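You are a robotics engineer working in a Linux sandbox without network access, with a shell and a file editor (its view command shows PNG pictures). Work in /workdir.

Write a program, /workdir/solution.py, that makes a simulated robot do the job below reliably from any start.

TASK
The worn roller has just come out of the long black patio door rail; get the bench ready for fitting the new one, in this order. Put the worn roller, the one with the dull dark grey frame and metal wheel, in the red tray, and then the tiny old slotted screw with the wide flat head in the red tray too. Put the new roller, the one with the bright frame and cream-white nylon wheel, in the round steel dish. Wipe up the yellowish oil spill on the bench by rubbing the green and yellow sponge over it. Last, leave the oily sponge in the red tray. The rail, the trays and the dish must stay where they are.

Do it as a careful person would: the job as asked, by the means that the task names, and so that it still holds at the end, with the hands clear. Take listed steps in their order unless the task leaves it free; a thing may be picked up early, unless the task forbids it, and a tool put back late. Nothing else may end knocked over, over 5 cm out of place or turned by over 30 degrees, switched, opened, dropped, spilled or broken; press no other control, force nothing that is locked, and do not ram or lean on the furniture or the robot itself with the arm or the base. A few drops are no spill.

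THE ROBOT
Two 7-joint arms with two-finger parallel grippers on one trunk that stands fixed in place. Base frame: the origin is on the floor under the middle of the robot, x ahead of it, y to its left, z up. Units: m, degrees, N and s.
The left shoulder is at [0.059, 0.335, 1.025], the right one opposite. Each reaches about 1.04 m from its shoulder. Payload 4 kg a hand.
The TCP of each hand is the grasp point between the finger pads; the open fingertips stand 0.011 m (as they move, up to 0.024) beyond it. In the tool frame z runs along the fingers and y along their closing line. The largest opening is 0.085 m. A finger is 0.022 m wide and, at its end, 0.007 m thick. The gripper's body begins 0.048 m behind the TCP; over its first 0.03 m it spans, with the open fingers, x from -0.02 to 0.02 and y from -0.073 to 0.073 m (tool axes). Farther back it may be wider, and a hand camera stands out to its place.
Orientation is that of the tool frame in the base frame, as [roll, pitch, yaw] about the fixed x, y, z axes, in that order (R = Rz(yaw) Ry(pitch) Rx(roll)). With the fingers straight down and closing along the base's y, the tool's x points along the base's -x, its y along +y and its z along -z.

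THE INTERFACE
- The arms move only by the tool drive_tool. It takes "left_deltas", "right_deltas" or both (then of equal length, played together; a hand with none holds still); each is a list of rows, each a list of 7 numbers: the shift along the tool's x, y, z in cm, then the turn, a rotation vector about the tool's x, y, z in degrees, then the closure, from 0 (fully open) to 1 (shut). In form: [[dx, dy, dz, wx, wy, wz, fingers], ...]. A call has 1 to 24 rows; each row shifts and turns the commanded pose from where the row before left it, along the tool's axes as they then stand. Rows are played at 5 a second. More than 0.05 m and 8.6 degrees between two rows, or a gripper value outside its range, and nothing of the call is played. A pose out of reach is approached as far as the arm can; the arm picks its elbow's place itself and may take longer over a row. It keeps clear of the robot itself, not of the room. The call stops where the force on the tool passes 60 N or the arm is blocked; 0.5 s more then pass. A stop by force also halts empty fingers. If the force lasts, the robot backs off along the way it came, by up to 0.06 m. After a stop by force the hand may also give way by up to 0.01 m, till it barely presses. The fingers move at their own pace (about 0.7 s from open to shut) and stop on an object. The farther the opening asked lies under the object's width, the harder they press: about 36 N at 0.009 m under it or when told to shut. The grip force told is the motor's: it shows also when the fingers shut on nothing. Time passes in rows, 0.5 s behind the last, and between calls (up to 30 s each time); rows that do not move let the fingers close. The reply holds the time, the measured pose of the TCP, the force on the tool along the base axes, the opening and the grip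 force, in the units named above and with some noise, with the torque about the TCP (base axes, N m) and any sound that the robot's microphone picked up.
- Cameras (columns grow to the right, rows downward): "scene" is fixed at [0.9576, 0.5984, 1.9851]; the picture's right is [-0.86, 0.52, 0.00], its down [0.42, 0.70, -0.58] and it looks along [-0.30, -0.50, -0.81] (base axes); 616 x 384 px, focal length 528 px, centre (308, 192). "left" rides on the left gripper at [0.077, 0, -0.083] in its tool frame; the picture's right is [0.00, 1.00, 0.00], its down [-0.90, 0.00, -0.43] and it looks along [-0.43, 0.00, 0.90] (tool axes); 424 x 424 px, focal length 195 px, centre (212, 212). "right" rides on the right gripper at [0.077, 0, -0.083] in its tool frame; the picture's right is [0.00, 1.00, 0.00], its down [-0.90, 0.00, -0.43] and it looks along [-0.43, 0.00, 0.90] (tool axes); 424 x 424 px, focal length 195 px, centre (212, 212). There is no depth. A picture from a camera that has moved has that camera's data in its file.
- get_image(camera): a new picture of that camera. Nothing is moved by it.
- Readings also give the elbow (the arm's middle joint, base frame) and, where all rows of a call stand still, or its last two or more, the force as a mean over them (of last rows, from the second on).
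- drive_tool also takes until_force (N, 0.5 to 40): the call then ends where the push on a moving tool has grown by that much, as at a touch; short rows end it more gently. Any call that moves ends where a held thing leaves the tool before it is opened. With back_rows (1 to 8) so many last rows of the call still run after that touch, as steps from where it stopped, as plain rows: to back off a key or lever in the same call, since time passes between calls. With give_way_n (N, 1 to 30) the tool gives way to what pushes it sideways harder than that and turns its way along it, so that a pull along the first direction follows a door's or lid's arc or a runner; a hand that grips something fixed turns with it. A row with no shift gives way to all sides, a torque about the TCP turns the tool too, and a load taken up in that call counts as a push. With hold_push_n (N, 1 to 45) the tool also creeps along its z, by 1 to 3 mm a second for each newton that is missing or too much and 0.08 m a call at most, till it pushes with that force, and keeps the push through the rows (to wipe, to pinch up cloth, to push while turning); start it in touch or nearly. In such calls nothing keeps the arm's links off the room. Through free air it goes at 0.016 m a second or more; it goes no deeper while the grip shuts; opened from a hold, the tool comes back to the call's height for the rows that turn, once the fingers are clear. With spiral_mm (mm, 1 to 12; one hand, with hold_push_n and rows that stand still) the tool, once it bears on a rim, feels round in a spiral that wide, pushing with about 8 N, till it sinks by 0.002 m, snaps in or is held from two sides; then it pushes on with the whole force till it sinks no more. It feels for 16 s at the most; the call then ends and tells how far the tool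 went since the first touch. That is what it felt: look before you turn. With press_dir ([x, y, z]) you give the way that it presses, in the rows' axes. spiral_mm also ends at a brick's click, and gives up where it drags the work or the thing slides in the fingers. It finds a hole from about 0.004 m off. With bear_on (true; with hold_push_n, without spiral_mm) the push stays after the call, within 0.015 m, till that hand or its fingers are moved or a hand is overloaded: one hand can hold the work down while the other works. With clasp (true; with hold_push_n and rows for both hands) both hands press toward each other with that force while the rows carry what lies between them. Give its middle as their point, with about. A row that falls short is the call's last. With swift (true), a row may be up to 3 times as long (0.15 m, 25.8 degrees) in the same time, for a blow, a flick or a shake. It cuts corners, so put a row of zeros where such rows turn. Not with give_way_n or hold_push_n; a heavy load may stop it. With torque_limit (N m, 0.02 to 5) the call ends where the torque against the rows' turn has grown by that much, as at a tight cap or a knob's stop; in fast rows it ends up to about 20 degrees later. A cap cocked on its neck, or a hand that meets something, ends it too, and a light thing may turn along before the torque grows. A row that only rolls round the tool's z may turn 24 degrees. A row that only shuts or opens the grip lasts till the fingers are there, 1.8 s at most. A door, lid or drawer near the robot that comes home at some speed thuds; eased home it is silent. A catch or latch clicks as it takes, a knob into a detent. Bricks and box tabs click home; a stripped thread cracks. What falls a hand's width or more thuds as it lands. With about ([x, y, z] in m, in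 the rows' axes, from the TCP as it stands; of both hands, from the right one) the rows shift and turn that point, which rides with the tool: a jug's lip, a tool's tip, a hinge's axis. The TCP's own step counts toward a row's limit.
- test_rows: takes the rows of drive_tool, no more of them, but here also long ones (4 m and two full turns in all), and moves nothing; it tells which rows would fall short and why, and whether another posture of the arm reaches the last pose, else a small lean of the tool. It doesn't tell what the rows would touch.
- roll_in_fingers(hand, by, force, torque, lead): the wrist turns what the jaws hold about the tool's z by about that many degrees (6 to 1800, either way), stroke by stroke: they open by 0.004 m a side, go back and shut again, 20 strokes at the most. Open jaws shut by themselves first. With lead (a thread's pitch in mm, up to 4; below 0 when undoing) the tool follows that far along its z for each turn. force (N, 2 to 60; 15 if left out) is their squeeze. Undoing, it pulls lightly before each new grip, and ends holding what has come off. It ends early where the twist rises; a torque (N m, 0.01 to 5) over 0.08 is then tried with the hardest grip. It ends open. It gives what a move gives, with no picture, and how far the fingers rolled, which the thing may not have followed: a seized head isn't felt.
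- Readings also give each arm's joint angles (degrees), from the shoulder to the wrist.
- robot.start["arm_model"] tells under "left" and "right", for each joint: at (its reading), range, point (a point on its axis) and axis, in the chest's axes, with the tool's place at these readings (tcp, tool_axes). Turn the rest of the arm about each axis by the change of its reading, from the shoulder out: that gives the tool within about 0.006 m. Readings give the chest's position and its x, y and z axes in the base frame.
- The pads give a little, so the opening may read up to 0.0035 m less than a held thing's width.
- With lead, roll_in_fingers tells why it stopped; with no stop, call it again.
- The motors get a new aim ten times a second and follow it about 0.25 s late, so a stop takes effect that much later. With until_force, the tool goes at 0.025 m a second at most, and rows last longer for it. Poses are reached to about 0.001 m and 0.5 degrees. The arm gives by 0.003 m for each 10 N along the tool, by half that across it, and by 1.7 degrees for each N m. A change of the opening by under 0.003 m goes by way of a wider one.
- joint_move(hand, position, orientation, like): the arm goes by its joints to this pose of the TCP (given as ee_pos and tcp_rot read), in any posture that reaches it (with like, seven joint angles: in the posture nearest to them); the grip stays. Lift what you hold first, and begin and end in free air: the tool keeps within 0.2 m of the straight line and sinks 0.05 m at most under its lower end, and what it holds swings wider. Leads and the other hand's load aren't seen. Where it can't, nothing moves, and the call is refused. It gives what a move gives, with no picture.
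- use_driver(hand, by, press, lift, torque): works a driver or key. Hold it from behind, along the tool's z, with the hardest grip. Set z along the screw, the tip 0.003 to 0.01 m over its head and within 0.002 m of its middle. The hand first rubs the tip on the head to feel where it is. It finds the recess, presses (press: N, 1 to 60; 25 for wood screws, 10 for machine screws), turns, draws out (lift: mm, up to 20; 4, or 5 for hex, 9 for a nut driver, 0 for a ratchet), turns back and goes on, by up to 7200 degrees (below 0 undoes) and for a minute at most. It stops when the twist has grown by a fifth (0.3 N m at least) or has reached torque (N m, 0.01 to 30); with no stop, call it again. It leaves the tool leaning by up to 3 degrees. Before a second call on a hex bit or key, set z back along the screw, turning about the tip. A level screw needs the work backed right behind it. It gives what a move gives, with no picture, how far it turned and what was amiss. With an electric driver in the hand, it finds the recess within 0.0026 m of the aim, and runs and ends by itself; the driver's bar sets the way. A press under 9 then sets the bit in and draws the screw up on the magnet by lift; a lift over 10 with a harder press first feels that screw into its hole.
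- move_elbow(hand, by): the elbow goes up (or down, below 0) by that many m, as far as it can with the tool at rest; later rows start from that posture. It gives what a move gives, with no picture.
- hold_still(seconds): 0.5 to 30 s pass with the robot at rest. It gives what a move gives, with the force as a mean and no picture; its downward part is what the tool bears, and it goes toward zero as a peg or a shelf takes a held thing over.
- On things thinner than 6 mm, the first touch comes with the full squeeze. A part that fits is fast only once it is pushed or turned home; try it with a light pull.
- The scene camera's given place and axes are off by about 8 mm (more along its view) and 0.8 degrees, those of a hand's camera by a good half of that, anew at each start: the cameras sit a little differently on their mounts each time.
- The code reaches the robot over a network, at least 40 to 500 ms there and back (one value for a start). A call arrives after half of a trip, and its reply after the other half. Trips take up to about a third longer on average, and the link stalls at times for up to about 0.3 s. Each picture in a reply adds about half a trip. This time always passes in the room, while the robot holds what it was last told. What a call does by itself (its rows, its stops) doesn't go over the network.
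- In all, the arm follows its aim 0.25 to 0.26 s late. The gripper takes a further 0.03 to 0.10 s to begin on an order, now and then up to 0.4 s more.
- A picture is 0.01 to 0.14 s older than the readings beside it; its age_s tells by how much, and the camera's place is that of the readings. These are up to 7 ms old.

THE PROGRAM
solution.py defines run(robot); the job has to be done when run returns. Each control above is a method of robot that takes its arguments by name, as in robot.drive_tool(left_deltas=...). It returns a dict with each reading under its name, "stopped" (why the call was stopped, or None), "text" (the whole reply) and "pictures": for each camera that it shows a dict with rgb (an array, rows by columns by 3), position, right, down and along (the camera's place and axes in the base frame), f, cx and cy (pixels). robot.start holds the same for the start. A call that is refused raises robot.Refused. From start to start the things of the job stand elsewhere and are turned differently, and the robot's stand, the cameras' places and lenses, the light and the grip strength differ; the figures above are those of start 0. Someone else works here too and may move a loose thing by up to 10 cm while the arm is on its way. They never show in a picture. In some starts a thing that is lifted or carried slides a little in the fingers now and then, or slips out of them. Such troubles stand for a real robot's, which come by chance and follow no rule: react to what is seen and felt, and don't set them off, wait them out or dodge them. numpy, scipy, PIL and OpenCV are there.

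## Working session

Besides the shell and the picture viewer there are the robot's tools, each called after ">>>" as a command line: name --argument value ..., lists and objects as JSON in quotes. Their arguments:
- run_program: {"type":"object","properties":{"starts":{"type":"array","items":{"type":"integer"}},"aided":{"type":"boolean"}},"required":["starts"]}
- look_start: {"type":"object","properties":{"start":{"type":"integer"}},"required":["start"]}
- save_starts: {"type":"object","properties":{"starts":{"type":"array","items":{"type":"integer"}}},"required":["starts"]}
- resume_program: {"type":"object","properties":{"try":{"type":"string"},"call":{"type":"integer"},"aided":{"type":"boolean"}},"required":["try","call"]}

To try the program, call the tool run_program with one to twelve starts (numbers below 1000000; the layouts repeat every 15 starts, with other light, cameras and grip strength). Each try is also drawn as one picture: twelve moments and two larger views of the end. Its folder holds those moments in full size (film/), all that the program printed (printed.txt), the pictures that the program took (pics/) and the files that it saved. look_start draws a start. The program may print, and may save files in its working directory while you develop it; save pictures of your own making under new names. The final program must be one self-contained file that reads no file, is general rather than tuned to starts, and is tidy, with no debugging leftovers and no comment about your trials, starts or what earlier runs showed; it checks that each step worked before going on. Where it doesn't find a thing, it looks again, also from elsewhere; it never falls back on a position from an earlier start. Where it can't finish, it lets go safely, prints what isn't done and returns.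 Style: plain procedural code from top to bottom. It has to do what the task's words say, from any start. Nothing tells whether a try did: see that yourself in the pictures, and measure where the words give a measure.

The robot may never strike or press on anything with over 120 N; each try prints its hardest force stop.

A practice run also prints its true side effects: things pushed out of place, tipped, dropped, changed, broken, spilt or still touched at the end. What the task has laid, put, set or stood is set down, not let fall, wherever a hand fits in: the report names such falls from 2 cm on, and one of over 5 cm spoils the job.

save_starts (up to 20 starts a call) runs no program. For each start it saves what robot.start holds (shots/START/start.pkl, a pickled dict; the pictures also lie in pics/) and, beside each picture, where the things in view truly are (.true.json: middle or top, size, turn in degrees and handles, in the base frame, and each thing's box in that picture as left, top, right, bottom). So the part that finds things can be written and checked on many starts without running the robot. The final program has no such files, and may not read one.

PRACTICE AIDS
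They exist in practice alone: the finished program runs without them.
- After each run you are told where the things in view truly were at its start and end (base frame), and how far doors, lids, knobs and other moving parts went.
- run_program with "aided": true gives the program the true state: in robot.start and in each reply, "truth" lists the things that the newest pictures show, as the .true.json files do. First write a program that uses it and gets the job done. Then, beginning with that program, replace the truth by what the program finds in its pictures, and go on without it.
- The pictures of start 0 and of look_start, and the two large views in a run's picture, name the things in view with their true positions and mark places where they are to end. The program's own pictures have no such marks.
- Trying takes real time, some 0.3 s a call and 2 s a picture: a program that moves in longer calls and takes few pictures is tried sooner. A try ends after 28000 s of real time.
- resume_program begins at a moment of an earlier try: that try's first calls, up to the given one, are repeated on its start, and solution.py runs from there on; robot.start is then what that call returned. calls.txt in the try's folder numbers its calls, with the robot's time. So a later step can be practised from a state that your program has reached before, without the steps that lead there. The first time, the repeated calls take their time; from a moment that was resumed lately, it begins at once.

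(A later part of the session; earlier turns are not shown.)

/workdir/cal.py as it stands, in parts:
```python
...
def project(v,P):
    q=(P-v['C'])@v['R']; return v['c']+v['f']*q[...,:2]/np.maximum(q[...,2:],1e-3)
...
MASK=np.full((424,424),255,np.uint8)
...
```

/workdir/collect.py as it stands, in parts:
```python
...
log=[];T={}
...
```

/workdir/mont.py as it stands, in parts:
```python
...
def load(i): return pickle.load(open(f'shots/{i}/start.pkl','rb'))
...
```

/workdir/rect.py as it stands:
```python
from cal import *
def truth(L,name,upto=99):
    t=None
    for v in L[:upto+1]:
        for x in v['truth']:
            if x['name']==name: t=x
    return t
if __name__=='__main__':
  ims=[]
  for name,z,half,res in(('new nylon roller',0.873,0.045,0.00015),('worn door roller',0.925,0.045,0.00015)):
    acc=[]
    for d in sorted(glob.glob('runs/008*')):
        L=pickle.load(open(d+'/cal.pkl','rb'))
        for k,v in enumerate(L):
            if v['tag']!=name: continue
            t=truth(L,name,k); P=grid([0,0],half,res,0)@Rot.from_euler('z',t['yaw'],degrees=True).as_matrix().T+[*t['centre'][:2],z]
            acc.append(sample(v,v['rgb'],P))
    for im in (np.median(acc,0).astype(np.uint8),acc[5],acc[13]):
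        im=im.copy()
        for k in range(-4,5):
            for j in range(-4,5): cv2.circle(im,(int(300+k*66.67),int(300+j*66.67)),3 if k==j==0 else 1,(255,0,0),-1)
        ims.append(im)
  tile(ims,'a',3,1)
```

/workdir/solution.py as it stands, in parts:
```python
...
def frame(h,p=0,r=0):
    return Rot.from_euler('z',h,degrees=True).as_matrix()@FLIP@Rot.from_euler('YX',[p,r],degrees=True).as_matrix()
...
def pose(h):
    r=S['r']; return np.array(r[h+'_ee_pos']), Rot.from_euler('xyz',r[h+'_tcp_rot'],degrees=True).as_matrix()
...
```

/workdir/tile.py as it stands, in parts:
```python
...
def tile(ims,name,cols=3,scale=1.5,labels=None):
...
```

View /workdir/v/a.png

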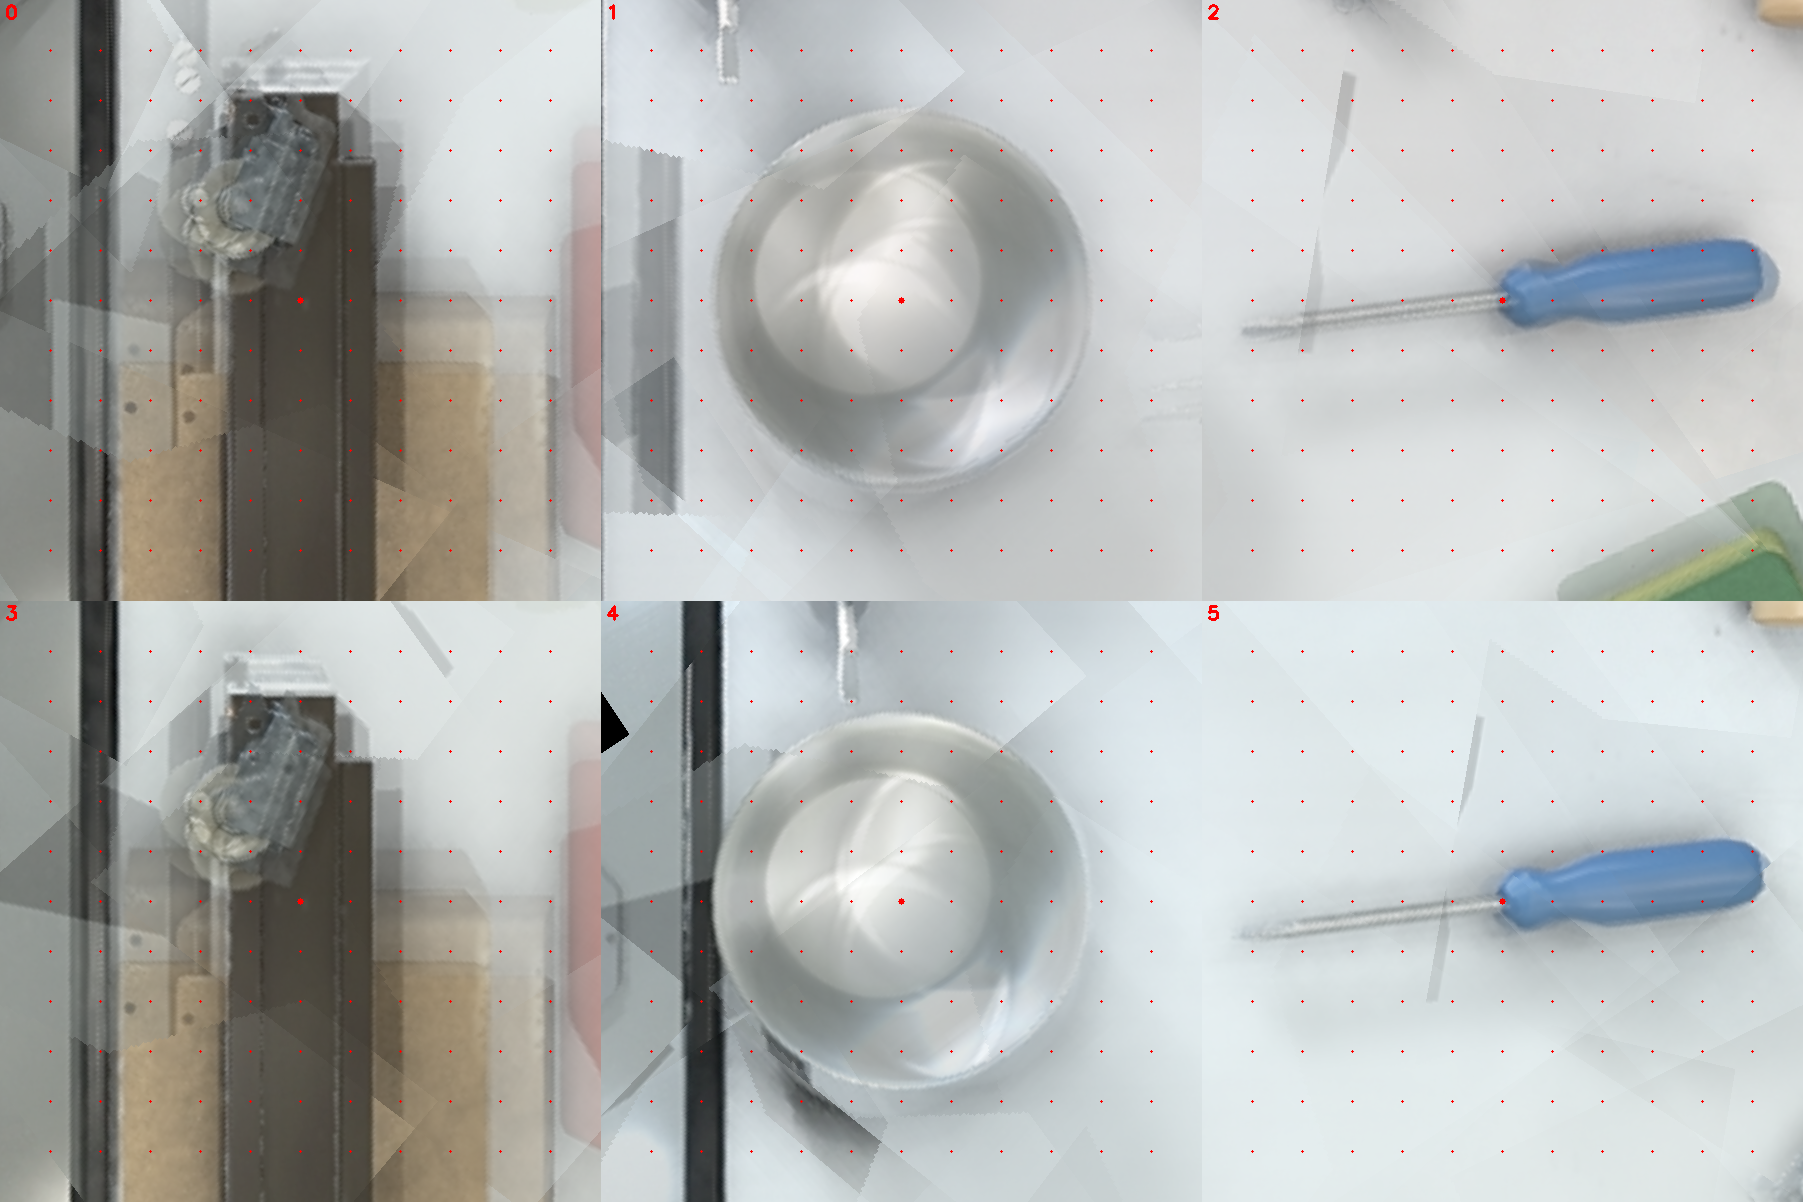

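```bash
cd /workdir; cat > col.py <<'E'
from rect import *
np.set_printoptions(precision=2,suppress=True,linewidth=200)
S={}
for d in sorted(glob.glob('runs/008*')):
    L=pickle.load(open(d+'/cal.pkl','rb')); V=[v for v in L if v['tag'] in('survey',)]
    t=truth(L,'red scrap tray'); a=np.radians(t['yaw']+90); u=np.array([np.cos(a),np.sin(a),0]); w=np.array([-u[1],u[0],0]); tc=np.array(t['centre'])
    def loc(n,x,y,z):
        t=truth(L,n,99 if n!='worn door roller' else 5); return np.array([*t['centre'][:2],z])+Rot.from_euler('z',t.get('yaw',0),degrees=True).apply([x,y,0])
    pts=dict(tray=tc,green=loc('sponge',0,0,0.891),spill=tc-0.05*u-0.22*w-[0,0,0.015],board=tc-0.125*u+0.06*w+[0,0,0.009],blue=loc('flat screwdriver',-0.06,0,0.88),cream=loc('new nylon roller',-0.03,-0.019,0.871),wornwheel=loc('worn door roller',-0.03,-0.019,0.923),newframe=loc('new nylon roller',-0.005,0.003,0.873),wornframe=loc('worn door roller',-0.005,0.003,0.925),rail=tc-0.2*u+0.05*w+[0,0,0.037],floor=tc-0.33*u-0.2*w)
    for v in V:
        im=v['rgb'].astype(np.float32); q=im.reshape(-1,3); q=q[(q.min(1)>0.75*q.max(1))&(q.max(1)<250)]; q=q[q[:,1]>np.percentile(q[:,1],60)]; wb=np.median(q,0)
        l=np.log((cv2.GaussianBlur(im,(0,0),0.7)/wb+0.05)/1.05)
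        for k,p in pts.items():
            x,y=np.round(project(v,p)).astype(int)
            if 0<=x<424 and 0<=y<424 and MASK[y,x]: c=l[y,x]; S.setdefault(k,[]).append([c[0]-c[1],c[2]-c[1],c[1]])
for k,s in S.items(): print(k,len(s),'r-g',np.percentile(s,[3,50,97],axis=0)[:,0],'b-g',np.percentile(s,[3,50,97],axis=0)[:,1],'g',np.percentile(s,[3,50,97],axis=0)[:,2])
E
python3 col.py
```

```text
tray 41 r-g [0.58 0.72 0.82] b-g [-0.14 -0.12 -0.09] g [-1.03 -0.91 -0.65]
green 36 r-g [-0.44 -0.42 -0.4 ] b-g [-0.38 -0.36 -0.35] g [-0.75 -0.68 -0.64]
spill 52 r-g [-0.02 -0.    0.01] b-g [-0.21 -0.18 -0.14] g [-0.19 -0.11  0.03]
board 33 r-g [0.17 0.18 0.19] b-g [-0.28 -0.26 -0.25] g [-0.76 -0.58 -0.5 ]
blue 18 r-g [-0.31 -0.27 -0.24] b-g [0.25 0.27 0.31] g [-0.75 -0.62 -0.53]
cream 32 r-g [0.01 0.04 0.05] b-g [-0.11 -0.09 -0.03] g [0.07 0.13 0.16]
newframe 34 r-g [-0.06 -0.02  0.01] b-g [-0.02 -0.01  0.07] g [-0.53 -0.21  0.13]
wornwheel 31 r-g [0.   0.06 0.08] b-g [-0.19 -0.17 -0.1 ] g [-1.11 -0.45  0.04]
wornframe 31 r-g [-0.1  -0.05 -0.03] b-g [-0.02  0.    0.06] g [-1.23 -0.87 -0.19]
rail 16 r-g [0.09 0.1  0.13] b-g [-0.18 -0.14 -0.11] g [-1.47 -1.39 -1.2 ]
floor 4 r-g [-0.02  0.    0.02] b-g [-0.09 -0.    0.02] g [-1.75 -0.6   0.26]
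```

```bash
cd /workdir; mkdir -p src; cat > src/1_head.py <<'E'
"""Clear the bench for fitting a new patio door roller.

Lengths are in m, angles in degrees. A hand's pose is [x, y, z, heading, pitch]: the heading
points to the side where the hand's camera sits, and the pitch swings the fingers that way.
A thing's place holds "at" (the middle of its foot), "yaw" and "side" (-1 if it lies turned over).
"""
import cv2
import numpy as np
from scipy import fft, ndimage
from scipy.optimize import least_squares, minimize
from scipy.spatial.transform import Rotation

HANDS = ("right", "left")
WIDE_OPEN = 0.085
TOOL_LENGTH = 0.3095                    # from the wrist to the TCP
UPPER_ARM, FOREARM = 0.421, 0.314
CAMERA_AT = np.array([0.077, 0.0, -0.083])
CAMERA_AXES = np.array([[0, 1, 0], [-0.9026, 0, -0.4305], [-0.4305, 0, 0.9026]]).T
USUAL_BENCH_HEIGHT = 0.86               # a first guess; the bench is then felt
MAP_HALF, MAP_CELL, MAP_LAYERS = 0.56, 0.002, 40
UP = np.array([0.0, 0.0, 1.0])

state = {}


class GiveUp(Exception):
    """The job cannot be taken any further."""


# ---------------------------------------------------------------- geometry

def wrap(angle):
    return (angle + 180.0) % 360.0 - 180.0


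def ramp(value, low, high):
    return np.clip((value - low) / (high - low), 0.0, 1.0)


def bearing(vector):
    return np.degrees(np.arctan2(vector[1], vector[0]))


def apart(a, b):
    return float(np.hypot(a[0] - b[0], a[1] - b[1]))


def spin(yaw):
    c, s = np.cos(np.radians(yaw)), np.sin(np.radians(yaw))
    return np.array([[c, -s, 0], [s, c, 0], [0, 0, 1]])


def tool_axes(pose):
    c, s = np.cos(np.radians(pose[4])), np.sin(np.radians(pose[4]))
    return spin(pose[3]) @ np.array([[c, 0, s], [0, -1, 0], [s, 0, -c]])


def shifted(pose, by):
    return np.r_[pose[:3] + by, pose[3:]]


def circle(radius, x=0.0, y=0.0, first=0, last=360):
    turn = np.radians(np.linspace(first, last, 37))
    return np.c_[x + radius * np.cos(turn), y + radius * np.sin(turn)]


def rectangle(length, width):
    return np.array([[1, 1], [-1, 1], [-1, -1], [1, -1], [1, 1]]) * [length / 2, width / 2]


def along_lines(lines, step):
    """Evenly spread points on the lines, and the lines' direction (radians) at each."""
    points, directions = [], []
    for line in lines:
        legs = np.diff(line, axis=0)
        ends = np.r_[0, np.cumsum(np.hypot(*legs.T))]
        marks = np.arange(step / 2, ends[-1], step)
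        points.append(np.c_[np.interp(marks, ends, line[:, 0]), np.interp(marks, ends, line[:, 1])])
        directions.append(np.arctan2(legs[:, 1], legs[:, 0])[np.searchsorted(ends, marks) - 1])
    return np.vstack(points), np.concatenate(directions)


def placed(place, points, height=0.0):
    """Flat points in a thing's own axes, as points in the base frame."""
    points = np.atleast_2d(points) * [1, place["side"]]
    return place["at"] + np.c_[points, np.full(len(points), height)] @ spin(place["yaw"]).T


def level_grid(centre, half, cell, z):
    steps = np.arange(-round(half / cell), round(half / cell) + 1) * cell
    return np.stack(np.broadcast_arrays(centre[0] + steps, centre[1] + steps[:, None], z), -1).astype(np.float32)


# ---------------------------------------------------------------- shapes of the things and the hand

ROLLER_LINES = [
    np.array([[-27.3, 14.4], [17, 14.4], [19.5, 11.5], [20, 0.5], [27, -4], [27, -7], [12, -7.5], [7, -9],
              [3, -14], [-24, -14.2], [-27.3, -11], [-27.3, 14.4]]) / 1000,
    circle(0.0175, -0.0208, -0.0096, 112, 345),
    circle(0.0033, -0.0208, -0.0096),
    circle(0.0025, 0.013, -0.0008)]
RAIL_LINE = np.array([[300, 29], [0, 29], [0, -14.5], [27, -14.5], [27, -29], [300, -29]]) / 1000
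HANDLE_LINE = np.array([[0, 5], [-6, 12], [-13, 12], [-20, 10], [-40, 14], [-98, 14], [-105, 7], [-105, -7], [-98, -14],
                        [-40, -14], [-20, -10], [-13, -12], [-6, -12], [0, -5], [0, 5]]) / 1000
SHAFT_LENGTH = 0.105
RAIL_GAP = 0.024                        # the rail lies on boards this thick
RAIL_OVERHANG = 0.109                   # and stands out this far over the first one
FLOOR = 0.003                           # thickness of the tray's and the dish's floor

# lines: the edges seen from above, at height "top"; tone: the colour that shows them; cell: the
# fineness of the search; span: the turn after which the thing looks the same; least: a passing score
SHAPES = {
    "red tray": dict(lines=[rectangle(0.15, 0.12)], top=0.030, tone="red", cell=0.002, span=180, least=0.3),
    "dish": dict(lines=[circle(0.0745)], top=0.043, tone="light", cell=0.0015, span=0, least=0.2),
    "rail": dict(lines=[RAIL_LINE], top=0.052, tone="dark", cell=0.002, span=360, least=0.3),
    "sponge": dict(lines=[rectangle(0.09, 0.06)], top=0.031, tone="green", cell=0.002, span=180, least=0.3),
    "screwdriver": dict(lines=[HANDLE_LINE], top=0.014, tone="blue", cell=0.002, span=360, least=0.45),
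    "worn roller": dict(lines=ROLLER_LINES, top=0.013, tone="light", cell=0.001, span=360, least=0.3),
    "new roller": dict(lines=ROLLER_LINES, top=0.013, tone="light", cell=0.001, span=360, least=0.3),
    "screw": dict(lines=[circle(0.006)], top=0.0155, tone="light", cell=0.0007, span=0, least=0.25),
}


def finger_reach(width):
    """How far the fingertips stand beyond the TCP at this opening."""
    return np.sqrt(0.0575 ** 2 - (width / 2 - 0.0057) ** 2) - 0.033


def hand_parts(width):
    """The gripper as prisms along the tool's x: (first x, last x, outline in y and z)."""
    y, z = width / 2, finger_reach(width)
    finger = [
        (0.011, [[y, z], [y + 0.0075, z], [y + 0.014, z - 0.02], [y + 0.024, z - 0.038], [y, z - 0.038]]),
        (0.0135, [[y + 0.001, z - 0.037], [y + 0.024, z - 0.037], [y + 0.032, z - 0.05], [0.062 + y / 6, -0.064 - y / 2],
                  [0.035, -0.095], [0.01, -0.078]]),
        (0.0195, [[y + 0.002, z - 0.039], [y + 0.013, z - 0.039], [y + 0.013, z - 0.049], [0.02, -0.083], [0.007, -0.078]])]
    parts = [(-half, half, np.array(outline + outline[:1]) * [sign, 1]) for half, outline in finger for sign in (1, -1)]
    return parts + [(-0.03, 0.03, rectangle(0.06, 0.03) - [0, 0.079])]


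BODY_PARTS = [(-0.038, 0.038, rectangle(0.076, 0.08) - [0, 0.115]),
              (-0.053, -0.03, rectangle(0.045, 0.05) - [0, 0.107]),
              (0.05, 0.105, rectangle(0.05, 0.05) - [0, 0.095]),
              (-0.046, 0.085, rectangle(0.092, 0.06) - [0, 0.18])]


def hand_points(width):
    """Points all over the gripper's skin, in the tool frame."""
    clouds = []
    for parts, step in ((hand_parts(width), 0.005), (BODY_PARTS, 0.014)):
        for first, last, outline in parts:
            ring = np.vstack([outline, along_lines([outline], step)[0]])
            for x in np.linspace(first, last, int((last - first) / step / 2) + 2):
                clouds.append(np.c_[np.full(len(ring), x), ring])
    return np.vstack(clouds)


def footprint(name):
    hull = cv2.convexHull(np.vstack(SHAPES[name]["lines"]).astype(np.float32))[:, 0].astype(float)
    return np.vstack([hull, hull[:1]])


E
cat > src/2_vision.py <<'E'
# ---------------------------------------------------------------- pictures

def project(view, points):
    local = (points - view["eye"].astype(points.dtype)) @ view["axes"].astype(points.dtype)
    return view["middle"].astype(points.dtype) + view["f"] * local[..., :2] / np.maximum(local[..., 2:], 0.005)


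def rays(view, pixels):
    out = np.c_[(pixels - view["middle"]) / view["f"], np.ones(len(pixels))] @ view["axes"].T
    return out / np.linalg.norm(out, axis=1, keepdims=True)


def resample(image, pixels, border=cv2.BORDER_CONSTANT):
    return cv2.remap(image, pixels.astype(np.float32), None, cv2.INTER_LINEAR, borderMode=border)


def remount(view, error):
    """The view with its camera shifted and turned on its mount."""
    return dict(view, eye=view["eye"] + view["axes"] @ error[:3],
                axes=view["axes"] @ Rotation.from_rotvec(error[3:]).as_matrix())


def make_view(camera, picture, width=WIDE_OPEN, load=None):
    """A picture with its camera's true place, its colours relative to the bench, and what the hand leaves free."""
    rgb = np.asarray(picture["rgb"], np.float32)
    greys = rgb.reshape(-1, 3)[::7]
    greys = greys[(greys.min(1) >= 0.75 * greys.max(1)) & (greys.max(1) < 250)]
    white = np.median(greys[greys[:, 1] >= np.percentile(greys[:, 1], 70)], axis=0) + 1
    view = dict(camera=camera, eye=np.array(picture["position"], float), f=float(picture["f"]),
                axes=np.array([picture["right"], picture["down"], picture["along"]], float).T,
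                middle=np.array([picture["cx"], picture["cy"]]) - 0.5,
                light=np.log((rgb / white + 0.05) / 1.05), free=np.ones(rgb.shape[:2], np.float32))
    if camera == "scene":
        return view
    error = state["mount"].get(camera, np.zeros(6))
    on_tool = remount(dict(view, eye=CAMERA_AT, axes=CAMERA_AXES), error)
    solids = [np.array([[x, *corner] for x in (first, last) for corner in outline])
              for first, last, outline in hand_parts(width)]
    for solid in solids + ([] if load is None else [load]):
        cv2.fillConvexPoly(view["free"], cv2.convexHull(project(on_tool, solid).astype(np.int32)), 0)
    margin = 11 if camera in state["mount"] else 35
    view["free"] = cv2.erode(view["free"], np.ones((margin, margin), np.uint8))
    return remount(view, error)


def tone(view, kind):
    """How much each pixel has of the named colour."""
    light = view["light"]
    if kind == "light":
        return light
    level, red, blue = light[..., 1], light[..., 0] - light[..., 1], light[..., 2] - light[..., 1]
    if kind == "red":
        return ramp(red, 0.24, 0.5) * ramp(blue, -0.45, -0.3)
    if kind == "green":
        return ramp(np.minimum(-red, -blue), 0.1, 0.3)
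    if kind == "blue":
        return ramp(np.minimum(-red, blue), 0.06, 0.2)
    if kind == "dark":
        return ramp(-level, 0.4, 1.3) * ramp(-abs(red), -0.35, -0.2)
    if kind == "oil":
        return ramp(-blue, 0.04, 0.12) * ramp(blue, -0.4, -0.3) * ramp(-abs(red), -0.1, -0.05) * ramp(level, -0.8, -0.6)
    return np.maximum(ramp(np.hypot(red, blue), 0.1, 0.2), ramp(-level, 0.75, 1.05))       # not bench


def sight(view, pixels, cells=5):
    """1 where the view shows the grid's cells with some room round them, else 0."""
    return cv2.erode((resample(view["free"], pixels) > 0.99).astype(np.float32), np.ones((cells, cells), np.uint8))


def share(views, kind, grid):
    """For each point of the grid: its mean tone, and the number of views that show it."""
    total = count = 0
    for view in views:
        pixels = project(view, grid)
        seen = sight(view, pixels, 1)
        total, count = total + seen * resample(tone(view, kind), pixels), count + seen
    return total / np.maximum(count, 1), count


def patches(mask, grid, least_cells):
    """The mask's connected patches as lists of points, the largest first."""
    _, labels, stats, _ = cv2.connectedComponentsWithStats(mask.astype(np.uint8))
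    areas = stats[1:, cv2.CC_STAT_AREA]
    return [grid[labels == k + 1].astype(float) for k in np.argsort(-areas) if areas[k] >= least_cells]


# ---------------------------------------------------------------- how the cameras sit on their mounts

def landmarks(view, grid, cell):
    """Features of the view as seen from straight above: points, descriptors and pixels."""
    pixels = project(view, grid)
    grey = np.clip(np.exp(resample(view["light"].mean(2), pixels)) * 200, 0, 255).astype(np.uint8)
    steep = np.linalg.norm(grid[..., :2] - view["eye"][:2], axis=-1) < 1.3 * (view["eye"][2] - grid[0, 0, 2])
    sift = cv2.SIFT_create(900, contrastThreshold=0.015)
    found = sift.detect(grey, (sight(view, pixels, 9) * steep).astype(np.uint8))
    keys = list({key.pt: cv2.KeyPoint(*key.pt, key.size, 0, key.response, key.octave)
                 for key in found if key.size < 14}.values())
    if len(keys) < 2:
        return None
    keys, descriptors = sift.compute(grey, keys)
    points = grid[0, 0] + np.c_[(np.array([key.pt for key in keys]) - 0.25) * cell, np.zeros(len(keys))]
    return points, descriptors, project(view, points)


def calibrate(views):
    """The mount errors with which the rays to the same features meet best."""
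    marks = [landmarks(view, level_grid(view["eye"], 0.38, 0.001, state["bench"] + 0.01), 0.001) for view in views]
    pairs = []
    for i, j in zip(*np.triu_indices(len(views), 1)):
        if marks[i] is None or marks[j] is None:
            continue
        (points_a, a, pixels_a), (points_b, b, pixels_b) = marks[i], marks[j]
        unlike = np.sqrt(np.maximum((a ** 2).sum(1)[:, None] + (b ** 2).sum(1) - 2 * a @ b.T, 0))
        unlike[np.linalg.norm(points_a[:, None] - points_b, axis=-1) > 0.06] = 1000
        best, ranked = unlike.argmin(1), np.sort(unlike, axis=1)
        sure = (unlike.argmin(0)[best] == np.arange(len(a))) & (ranked[:, 0] < np.minimum(240, 0.8 * ranked[:, 1]))
        if sure.any():
            pairs.append((i, j, pixels_a[sure], pixels_b[best[sure]]))
    spread = np.tile([0.004, 0.004, 0.008, 0.007, 0.007, 0.007], 2)

    def misses(errors, softness):
        fixed = [remount(view, errors.reshape(2, 6)[HANDS.index(view["camera"])]) for view in views]
        out = [errors / spread]
        for i, j, pixels_a, pixels_b in pairs:
            a, b, base = rays(fixed[i], pixels_a), rays(fixed[j], pixels_b), fixed[j]["eye"] - fixed[i]["eye"]
            across_a, across_b = np.cross(base, a), np.cross(base, b)
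            miss = fixed[i]["f"] * (across_a * b).sum(1) / np.sqrt((across_a ** 2 + across_b ** 2).sum(1) + 1e-9)
            out.append(np.sign(miss) * np.sqrt(np.log1p((miss / softness) ** 2)))
        return np.concatenate(out)

    errors = np.zeros(12)
    for softness in (4, 1.5, 0.6, 0.35):
        errors = least_squares(misses, errors, x_scale=spread, max_nfev=15, args=(softness,)).x
    return dict(zip(HANDS, errors.reshape(2, 6)))


# ---------------------------------------------------------------- finding things

def edge_field(views, kind, grid, cell):
    """The edges that the views show in the grid's plane, as complex numbers of twice their direction."""
    total = weights = 0
    for view in views:
        pixels = project(view, grid)
        distance = np.linalg.norm(grid - view["eye"].astype(np.float32), axis=-1)
        pixel = float(view["eye"][2] - grid[0, 0, 2]) * 1.1 / view["f"]
        image = cv2.GaussianBlur(tone(view, kind), (0, 0), max(0.6, 0.7 * cell / pixel))
        flat = np.atleast_3d(resample(image, pixels, cv2.BORDER_REPLICATE))
        slope = (np.gradient(flat, axis=0) - 1j * np.gradient(flat, axis=1)) * max(1.0, pixel / cell)
        strongest = cv2.dilate((abs(slope) ** 2).mean(2), np.ones((3, 3), np.uint8))
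        faint = 0.025 if kind == "light" else 0.1
        weight = sight(view, pixels) / distance ** 3
        total, weights = total + weight * (slope ** 2).mean(2) / (strongest + faint ** 2), weights + weight
    return (total / (weights + 1.0)).astype(np.complex64)


def outline_places(name, views, centre, radius, foot, count=1):
    """The places within the radius where the thing's outline fits the views best, the best first."""
    shape = SHAPES[name]
    cell = shape["cell"] * (1.5 if radius > 0.2 else 1)
    points, directions = along_lines(shape["lines"], cell / 2)
    size = np.linalg.norm(points, axis=1).max()
    grid = level_grid(centre, radius + size + 3 * cell, cell, foot + shape["top"])
    field = edge_field(views, shape["tone"], grid, cell)

    def template(yaw, side):
        offsets = (points * [1, side]) @ spin(yaw)[:2, :2].T / cell
        return offsets, np.exp(-2j * (side * directions + np.radians(yaw))) / len(points)

    def misfit(guess, side):
        offsets, weights = template(np.degrees(guess[2] * cell / size), side)
        return -(ndimage.map_coordinates(field, (offsets + guess[:2]).T[::-1], order=1) * weights).real.sum()

    cells, padded = len(field), fft.next_fast_len(len(field))
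    spectrum = fft.fft2(ndimage.gaussian_filter(field, 0.6), (padded, padded))
    yaws = np.arange(0, max(shape["span"], 1), max(2.0, np.degrees(3 * cell / size)))
    turns = [(yaw, side) for yaw in yaws for side in ((1, -1) if "roller" in name else (1,))]
    best, which = np.full((cells, cells), -1.0, np.float32), np.zeros((cells, cells), int)
    for k, (yaw, side) in enumerate(turns):
        offsets, weights = template(yaw, side)
        kernel = np.zeros((padded, padded), np.complex64)
        np.add.at(kernel, tuple(np.round(-offsets).astype(int).T[::-1]), weights)
        score = fft.ifft2(spectrum * fft.fft2(kernel)).real[:cells, :cells]
        which[score > best] = k
        best = np.maximum(best, score)
    best[np.linalg.norm(grid[..., :2] - centre[:2], axis=-1) > radius] = -1
    rows, columns = np.nonzero((best == ndimage.maximum_filter(best, 11)) & (best > 0))
    places = []
    for k in np.argsort(-best[rows, columns])[:count + 2]:
        yaw, side = turns[which[rows[k], columns[k]]]
        guess = np.array([columns[k], rows[k], np.radians(yaw) * size / cell])
        fit = minimize(misfit, guess, (side,), "Nelder-Mead",
                       options=dict(initial_simplex=guess + np.eye(4, 3), xatol=0.03, fatol=0.001))
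        places.append(dict(at=np.r_[grid[0, 0, :2] + fit.x[:2] * cell, foot], side=side, score=-fit.fun,
                           yaw=wrap(np.degrees(fit.x[2] * cell / size)) if shape["span"] else 0.0))
    return sorted(places, key=lambda place: -place["score"])[:count]


E
cat > build.sh <<'E'
cat src/*.py > solution.py
E
sh build.sh; cat > t1.py <<'E'
import pickle,glob,time,sys
from solution import *
import solution
np.set_printoptions(precision=1,suppress=True,linewidth=200)
def truth(L,name,upto=99):
    for v in L:
        for x in v['truth']:
            if x['name']==name: return x
N={'red tray':'red scrap tray','dish':'parts dish','sponge':'sponge','screwdriver':'flat screwdriver','worn roller':'worn door roller','new roller':'new nylon roller','screw':'old slotted screw','rail':'worn door roller'}
def load(d):
    L=pickle.load(open(d+'/log.pkl','rb')); state.update(mount={},bench=0.86)
    try: state['mount']=pickle.load(open(d+'/mount.pkl','rb'))
    except FileNotFoundError:
        state['mount']=calibrate([make_view(p['cam'],p) for p in L if p['cam']!='scene' and p['tag'] in('start','survey')]); pickle.dump(state['mount'],open(d+'/mount.pkl','wb'))
    return L
if __name__=='__main__':
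  for d in sorted(glob.glob('runs/008*')):
    t0=time.time(); L=load(d); print(d,round(time.time()-t0,1))
    V=[make_view(p['cam'],p) for p in L if p['tag']=='survey']; c=np.mean([v['eye'] for v in V],0)+[0.03,0,0]
    for n in N:
        t=truth(L,N[n]); t0=time.time()
        P=outline_places(n,V,c,0.42,0.912 if n=='worn roller' else 0.86,3)
        if t is None: print('  ',n,'notruth',P[0]['at']*1000,[round(p['score'],2) for p in P]); continue
        tc=np.array(t['centre']); yaw=t.get('yaw',0)
        if n=='rail': yaw+=160; tc=tc+spin(yaw)@[-0.0335,-0.011,0]
        s=''
        for v in [make_view(p['cam'],p) for p in L if p['tag']==N[n] and n!='rail']:
            Q=outline_places(n,[v],tc,0.1,P[0]['at'][2],2); s+=f" | {(Q[0]['at']-tc)[:2]*1000} {[round(float(p['score']),2) for p in Q]}"
        print('  ',n,(P[0]['at']-tc)[:2]*1000,round(wrap(P[0]['yaw']-yaw)),[round(float(p['score']),2) for p in P],round(time.time()-t0,1),s)
E
python3 t1.py
```

```text
runs/008_start1 4.6
   red tray [-0.2  0.4] -180 [0.47, 0.16, 0.16] 0.2 
   dish [0.6 0.7] 179 [0.54, 0.23, 0.21] 0.3 
   sponge [-0.1  0.7] 135 [0.48, 0.22, 0.16] 0.2  | [0.7 0.3] [0.53, 0.24] | [1.8 2.2] [0.46, 0.27]
   screwdriver [0.8 0.2] 0 [0.62, 0.5, 0.29] 0.2 
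   worn roller [0.6 1.1] -1 [0.31, 0.25, 0.23] 1.5  | [1.5 0.9] [0.45, 0.3] | [1.3 1.4] [0.46, 0.25]
   new roller [-0.5  1.2] -1 [0.32, 0.22, 0.21] 1.4  | [ 0.3 -0.1] [0.64, 0.24] | [0.7 0.2] [0.51, 0.25]
   screw [0.4 0.6] 155 [0.55, 0.3, 0.29] 1.1  | [-0.1 -0.1] [0.52, 0.36] | [0.3 0.1] [0.6, 0.37]
   rail [-72.8 -13.2] 0 [0.46, 0.44, 0.44] 0.9 
runs/008_start10 3.9
   red tray [-0.2  0.3] -180 [0.6, 0.19, 0.17] 0.2 
   dish [ 0.4 -0.5] 164 [0.45, 0.26, 0.24] 0.3 
   sponge [0.8 0.3] 0 [0.48, 0.26, 0.22] 0.2  | [ 1. -2.] [0.43, 0.31] | [ 1. -2.] [0.43, 0.32]
   screwdriver [-1.6 -0.3] 0 [0.69, 0.52, 0.44] 0.2 
   worn roller [-0.  -0.7] -1 [0.37, 0.29, 0.27] 1.5  | [ 0.2 -0.3] [0.47, 0.29] | [-0.1 -1.2] [0.38, 0.26]
   new roller [ 0.1 -0.6] 1 [0.4, 0.26, 0.21] 1.7  | [-0.7 -0.6] [0.58, 0.28] | [-0.1 -0.2] [0.5, 0.26]
   screw [ 227.8 -318.6] 101 [0.29, 0.29, 0.27] 1.1  | [-0.4 -0.4] [0.35, 0.32] | [-84.4 -23.2] [0.36, 0.36]
   rail [-61.2   3.6] 1 [0.48, 0.47, 0.44] 0.8 
runs/008_start14 3.8
   red tray [ 0.4 -0.9] 180 [0.57, 0.19, 0.18] 0.2 
   dish [-0.4  0.1] 73 [0.53, 0.26, 0.23] 0.3 
   sponge [-0.6 -0.9] 90 [0.47, 0.25, 0.2] 0.2  | [-2.  -0.5] [0.45, 0.32] | [2. 1.] [0.38, 0.26]
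   screwdriver [-1.1  0.8] 0 [0.71, 0.55, 0.46] 0.2 
   worn roller [-0.5 -0.4] -1 [0.37, 0.25, 0.24] 1.6  | [-0.7 -0.4] [0.45, 0.26] | [-0.5 -0.9] [0.41, 0.23]
   new roller [-0.1  0.1] -1 [0.37, 0.26, 0.25] 1.6  | [-0.3  0.3] [0.52, 0.25] | [-0.3  0.2] [0.56, 0.21]
   screw [-0.   0.1] -93 [0.4, 0.29, 0.26] 1.0  | [-23.1  61.7] [0.35, 0.31] | [ 5.9 -1.5] [0.38, 0.36]
   rail [-63.6  43.9] 0 [0.5, 0.49, 0.4] 0.7 
runs/008_start2 4.0
   red tray [-1.1  0.6] -180 [0.48, 0.18, 0.16] 0.2 
   dish [ 0.8 -0.4] 167 [0.52, 0.27, 0.25] 0.3 
   sponge [ 1.2 -2.8] 118 [0.4, 0.2, 0.2] 0.2  | [ 0.6 -0.8] [0.49, 0.28] | [ 1.5 -0.3] [0.41, 0.22]
   screwdriver [-0.5 -0.8] 0 [0.7, 0.54, 0.46] 0.2 
   worn roller [ -85.5 -471.5] 160 [0.33, 0.3, 0.27] 1.5  | [ 0.  -0.9] [0.47, 0.29] | [ 0.5 -1.6] [0.37, 0.26]
   new roller [ 0.8 -0.1] 0 [0.38, 0.27, 0.27] 1.4  | [ 1.4 -0.5] [0.42, 0.21] | [ 1.5 -0. ] [0.42, 0.22]
   screw [ 0.7 -0.3] 140 [0.48, 0.33, 0.31] 0.9  | [-87.3  13. ] [0.34, 0.32] | [-78.7  18.6] [0.36, 0.33]
   rail [-62.1 324.8] 180 [0.53, 0.49, 0.38] 0.7 
runs/008_start4 4.3
   red tray [-0.5 -0.7] 180 [0.55, 0.18, 0.16] 0.2 
   dish [-0.5  0.4] -102 [0.49, 0.27, 0.27] 0.3 
   sponge [-1.5  1.3] 90 [0.58, 0.23, 0.19] 0.2  | [-0.  1.] [0.6, 0.3] | [-0.  1.] [0.55, 0.3]
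   screwdriver [-1.8 -0.2] 0 [0.67, 0.53, 0.45] 0.2 
   worn roller [-51.6 224.7] 160 [0.32, 0.31, 0.31] 1.5  | [-0.8 -1.2] [0.48, 0.28] | [ 0.1 -1.4] [0.42, 0.24]
   new roller [-1.   0.5] 2 [0.33, 0.28, 0.28] 1.5  | [-1.4  0.5] [0.51, 0.27] | [-0.8  0.3] [0.61, 0.27]
   screw [496.   95.7] 177 [0.31, 0.31, 0.29] 1.0  | [-50.7  14.5] [0.35, 0.3] | [-52.5   2.5] [0.3, 0.3]
   rail [-64.4 338.8] 180 [0.52, 0.49, 0.42] 0.8 
runs/008_start6 4.3
   red tray [0.8 0. ] -180 [0.5, 0.16, 0.16] 0.2 
   dish [0.3 0.2] 139 [0.51, 0.26, 0.23] 0.3 
   sponge [ 0.7 -0.7] 159 [0.56, 0.21, 0.21] 0.2  | [ 0.5 -0.3] [0.5, 0.28] | [ 0.8 -0.4] [0.42, 0.28]
   screwdriver [-1.  -0.5] 1 [0.69, 0.54, 0.32] 0.3 
   worn roller [-0.2  0.2] -1 [0.32, 0.27, 0.27] 1.5  | [-3.3 -0.2] [0.48, 0.25] | [-2.9  0.6] [0.39, 0.26]
   new roller [-1.1  0.7] 1 [0.39, 0.28, 0.28] 1.4  | [-0.2  0.2] [0.48, 0.31] | [-0.2  0.4] [0.49, 0.2]
   screw [-102.3  -58.9] -40 [0.3, 0.3, 0.29] 1.0  | [49.4 44.5] [0.43, 0.39] | [46.4 38.8] [0.39, 0.37]
   rail [-63.2  35.3] 0 [0.48, 0.47, 0.43] 0.8 
runs/008_start7 4.1
   red tray [-0.5  0.7] 180 [0.5, 0.18, 0.16] 0.2 
   dish [1.  0.1] 66 [0.52, 0.25, 0.25] 0.3 
   sponge [0.7 0.1] 106 [0.52, 0.22, 0.17] 0.2  | [ 0.8 -0.1] [0.55, 0.28] | [1.1 0.1] [0.47, 0.28]
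   screwdriver [-1.1 -0. ] 0 [0.72, 0.54, 0.46] 0.2 
   worn roller [ -87.9 -464.8] 160 [0.32, 0.3, 0.25] 1.5  | [ 0.2 -0.8] [0.48, 0.28] | [ 1.6 -1.2] [0.38, 0.25]
   new roller [-0.   0.1] -1 [0.35, 0.26, 0.26] 1.5  | [-0.2  0.1] [0.62, 0.31] | [-0.2  0.5] [0.46, 0.26]
   screw [-240.9   97.4] -61 [0.32, 0.32, 0.31] 1.0  | [-0.   0.2] [0.4, 0.34] | [ 2.3 47.2] [0.4, 0.37]
   rail [-62.5  41.1] 0 [0.51, 0.46, 0.44] 0.8 
runs/008_start9 4.3
   red tray [ 0.6 -1.1] 180 [0.58, 0.19, 0.16] 0.2 
   dish [0.7 0.1] -33 [0.53, 0.27, 0.25] 0.3 
   sponge [ 1.  -2.2] 154 [0.41, 0.2, 0.16] 0.2  | [0.4 1.2] [0.42, 0.28] | [1.6 1.2] [0.39, 0.28]
   screwdriver [-1.  -0.3] 0 [0.69, 0.53, 0.45] 0.2 
   worn roller [ 0.3 -0.7] -1 [0.37, 0.29, 0.28] 1.5  | [-1.7  2. ] [0.48, 0.27] | [-1.6  1.4] [0.45, 0.27]
   new roller [-0.6 -0. ] -1 [0.44, 0.26, 0.26] 1.6  | [ 0.5 -1.3] [0.35, 0.21] | [0.3 0.2] [0.44, 0.22]
   screw [-178.1 -300.1] 33 [0.4, 0.3, 0.3] 1.0  | [71.1 35.3] [0.45, 0.43] | [-45.1 -12.2] [0.31, 0.29]
   rail [-63.4  42.3] 0 [0.47, 0.47, 0.46] 0.8 
```

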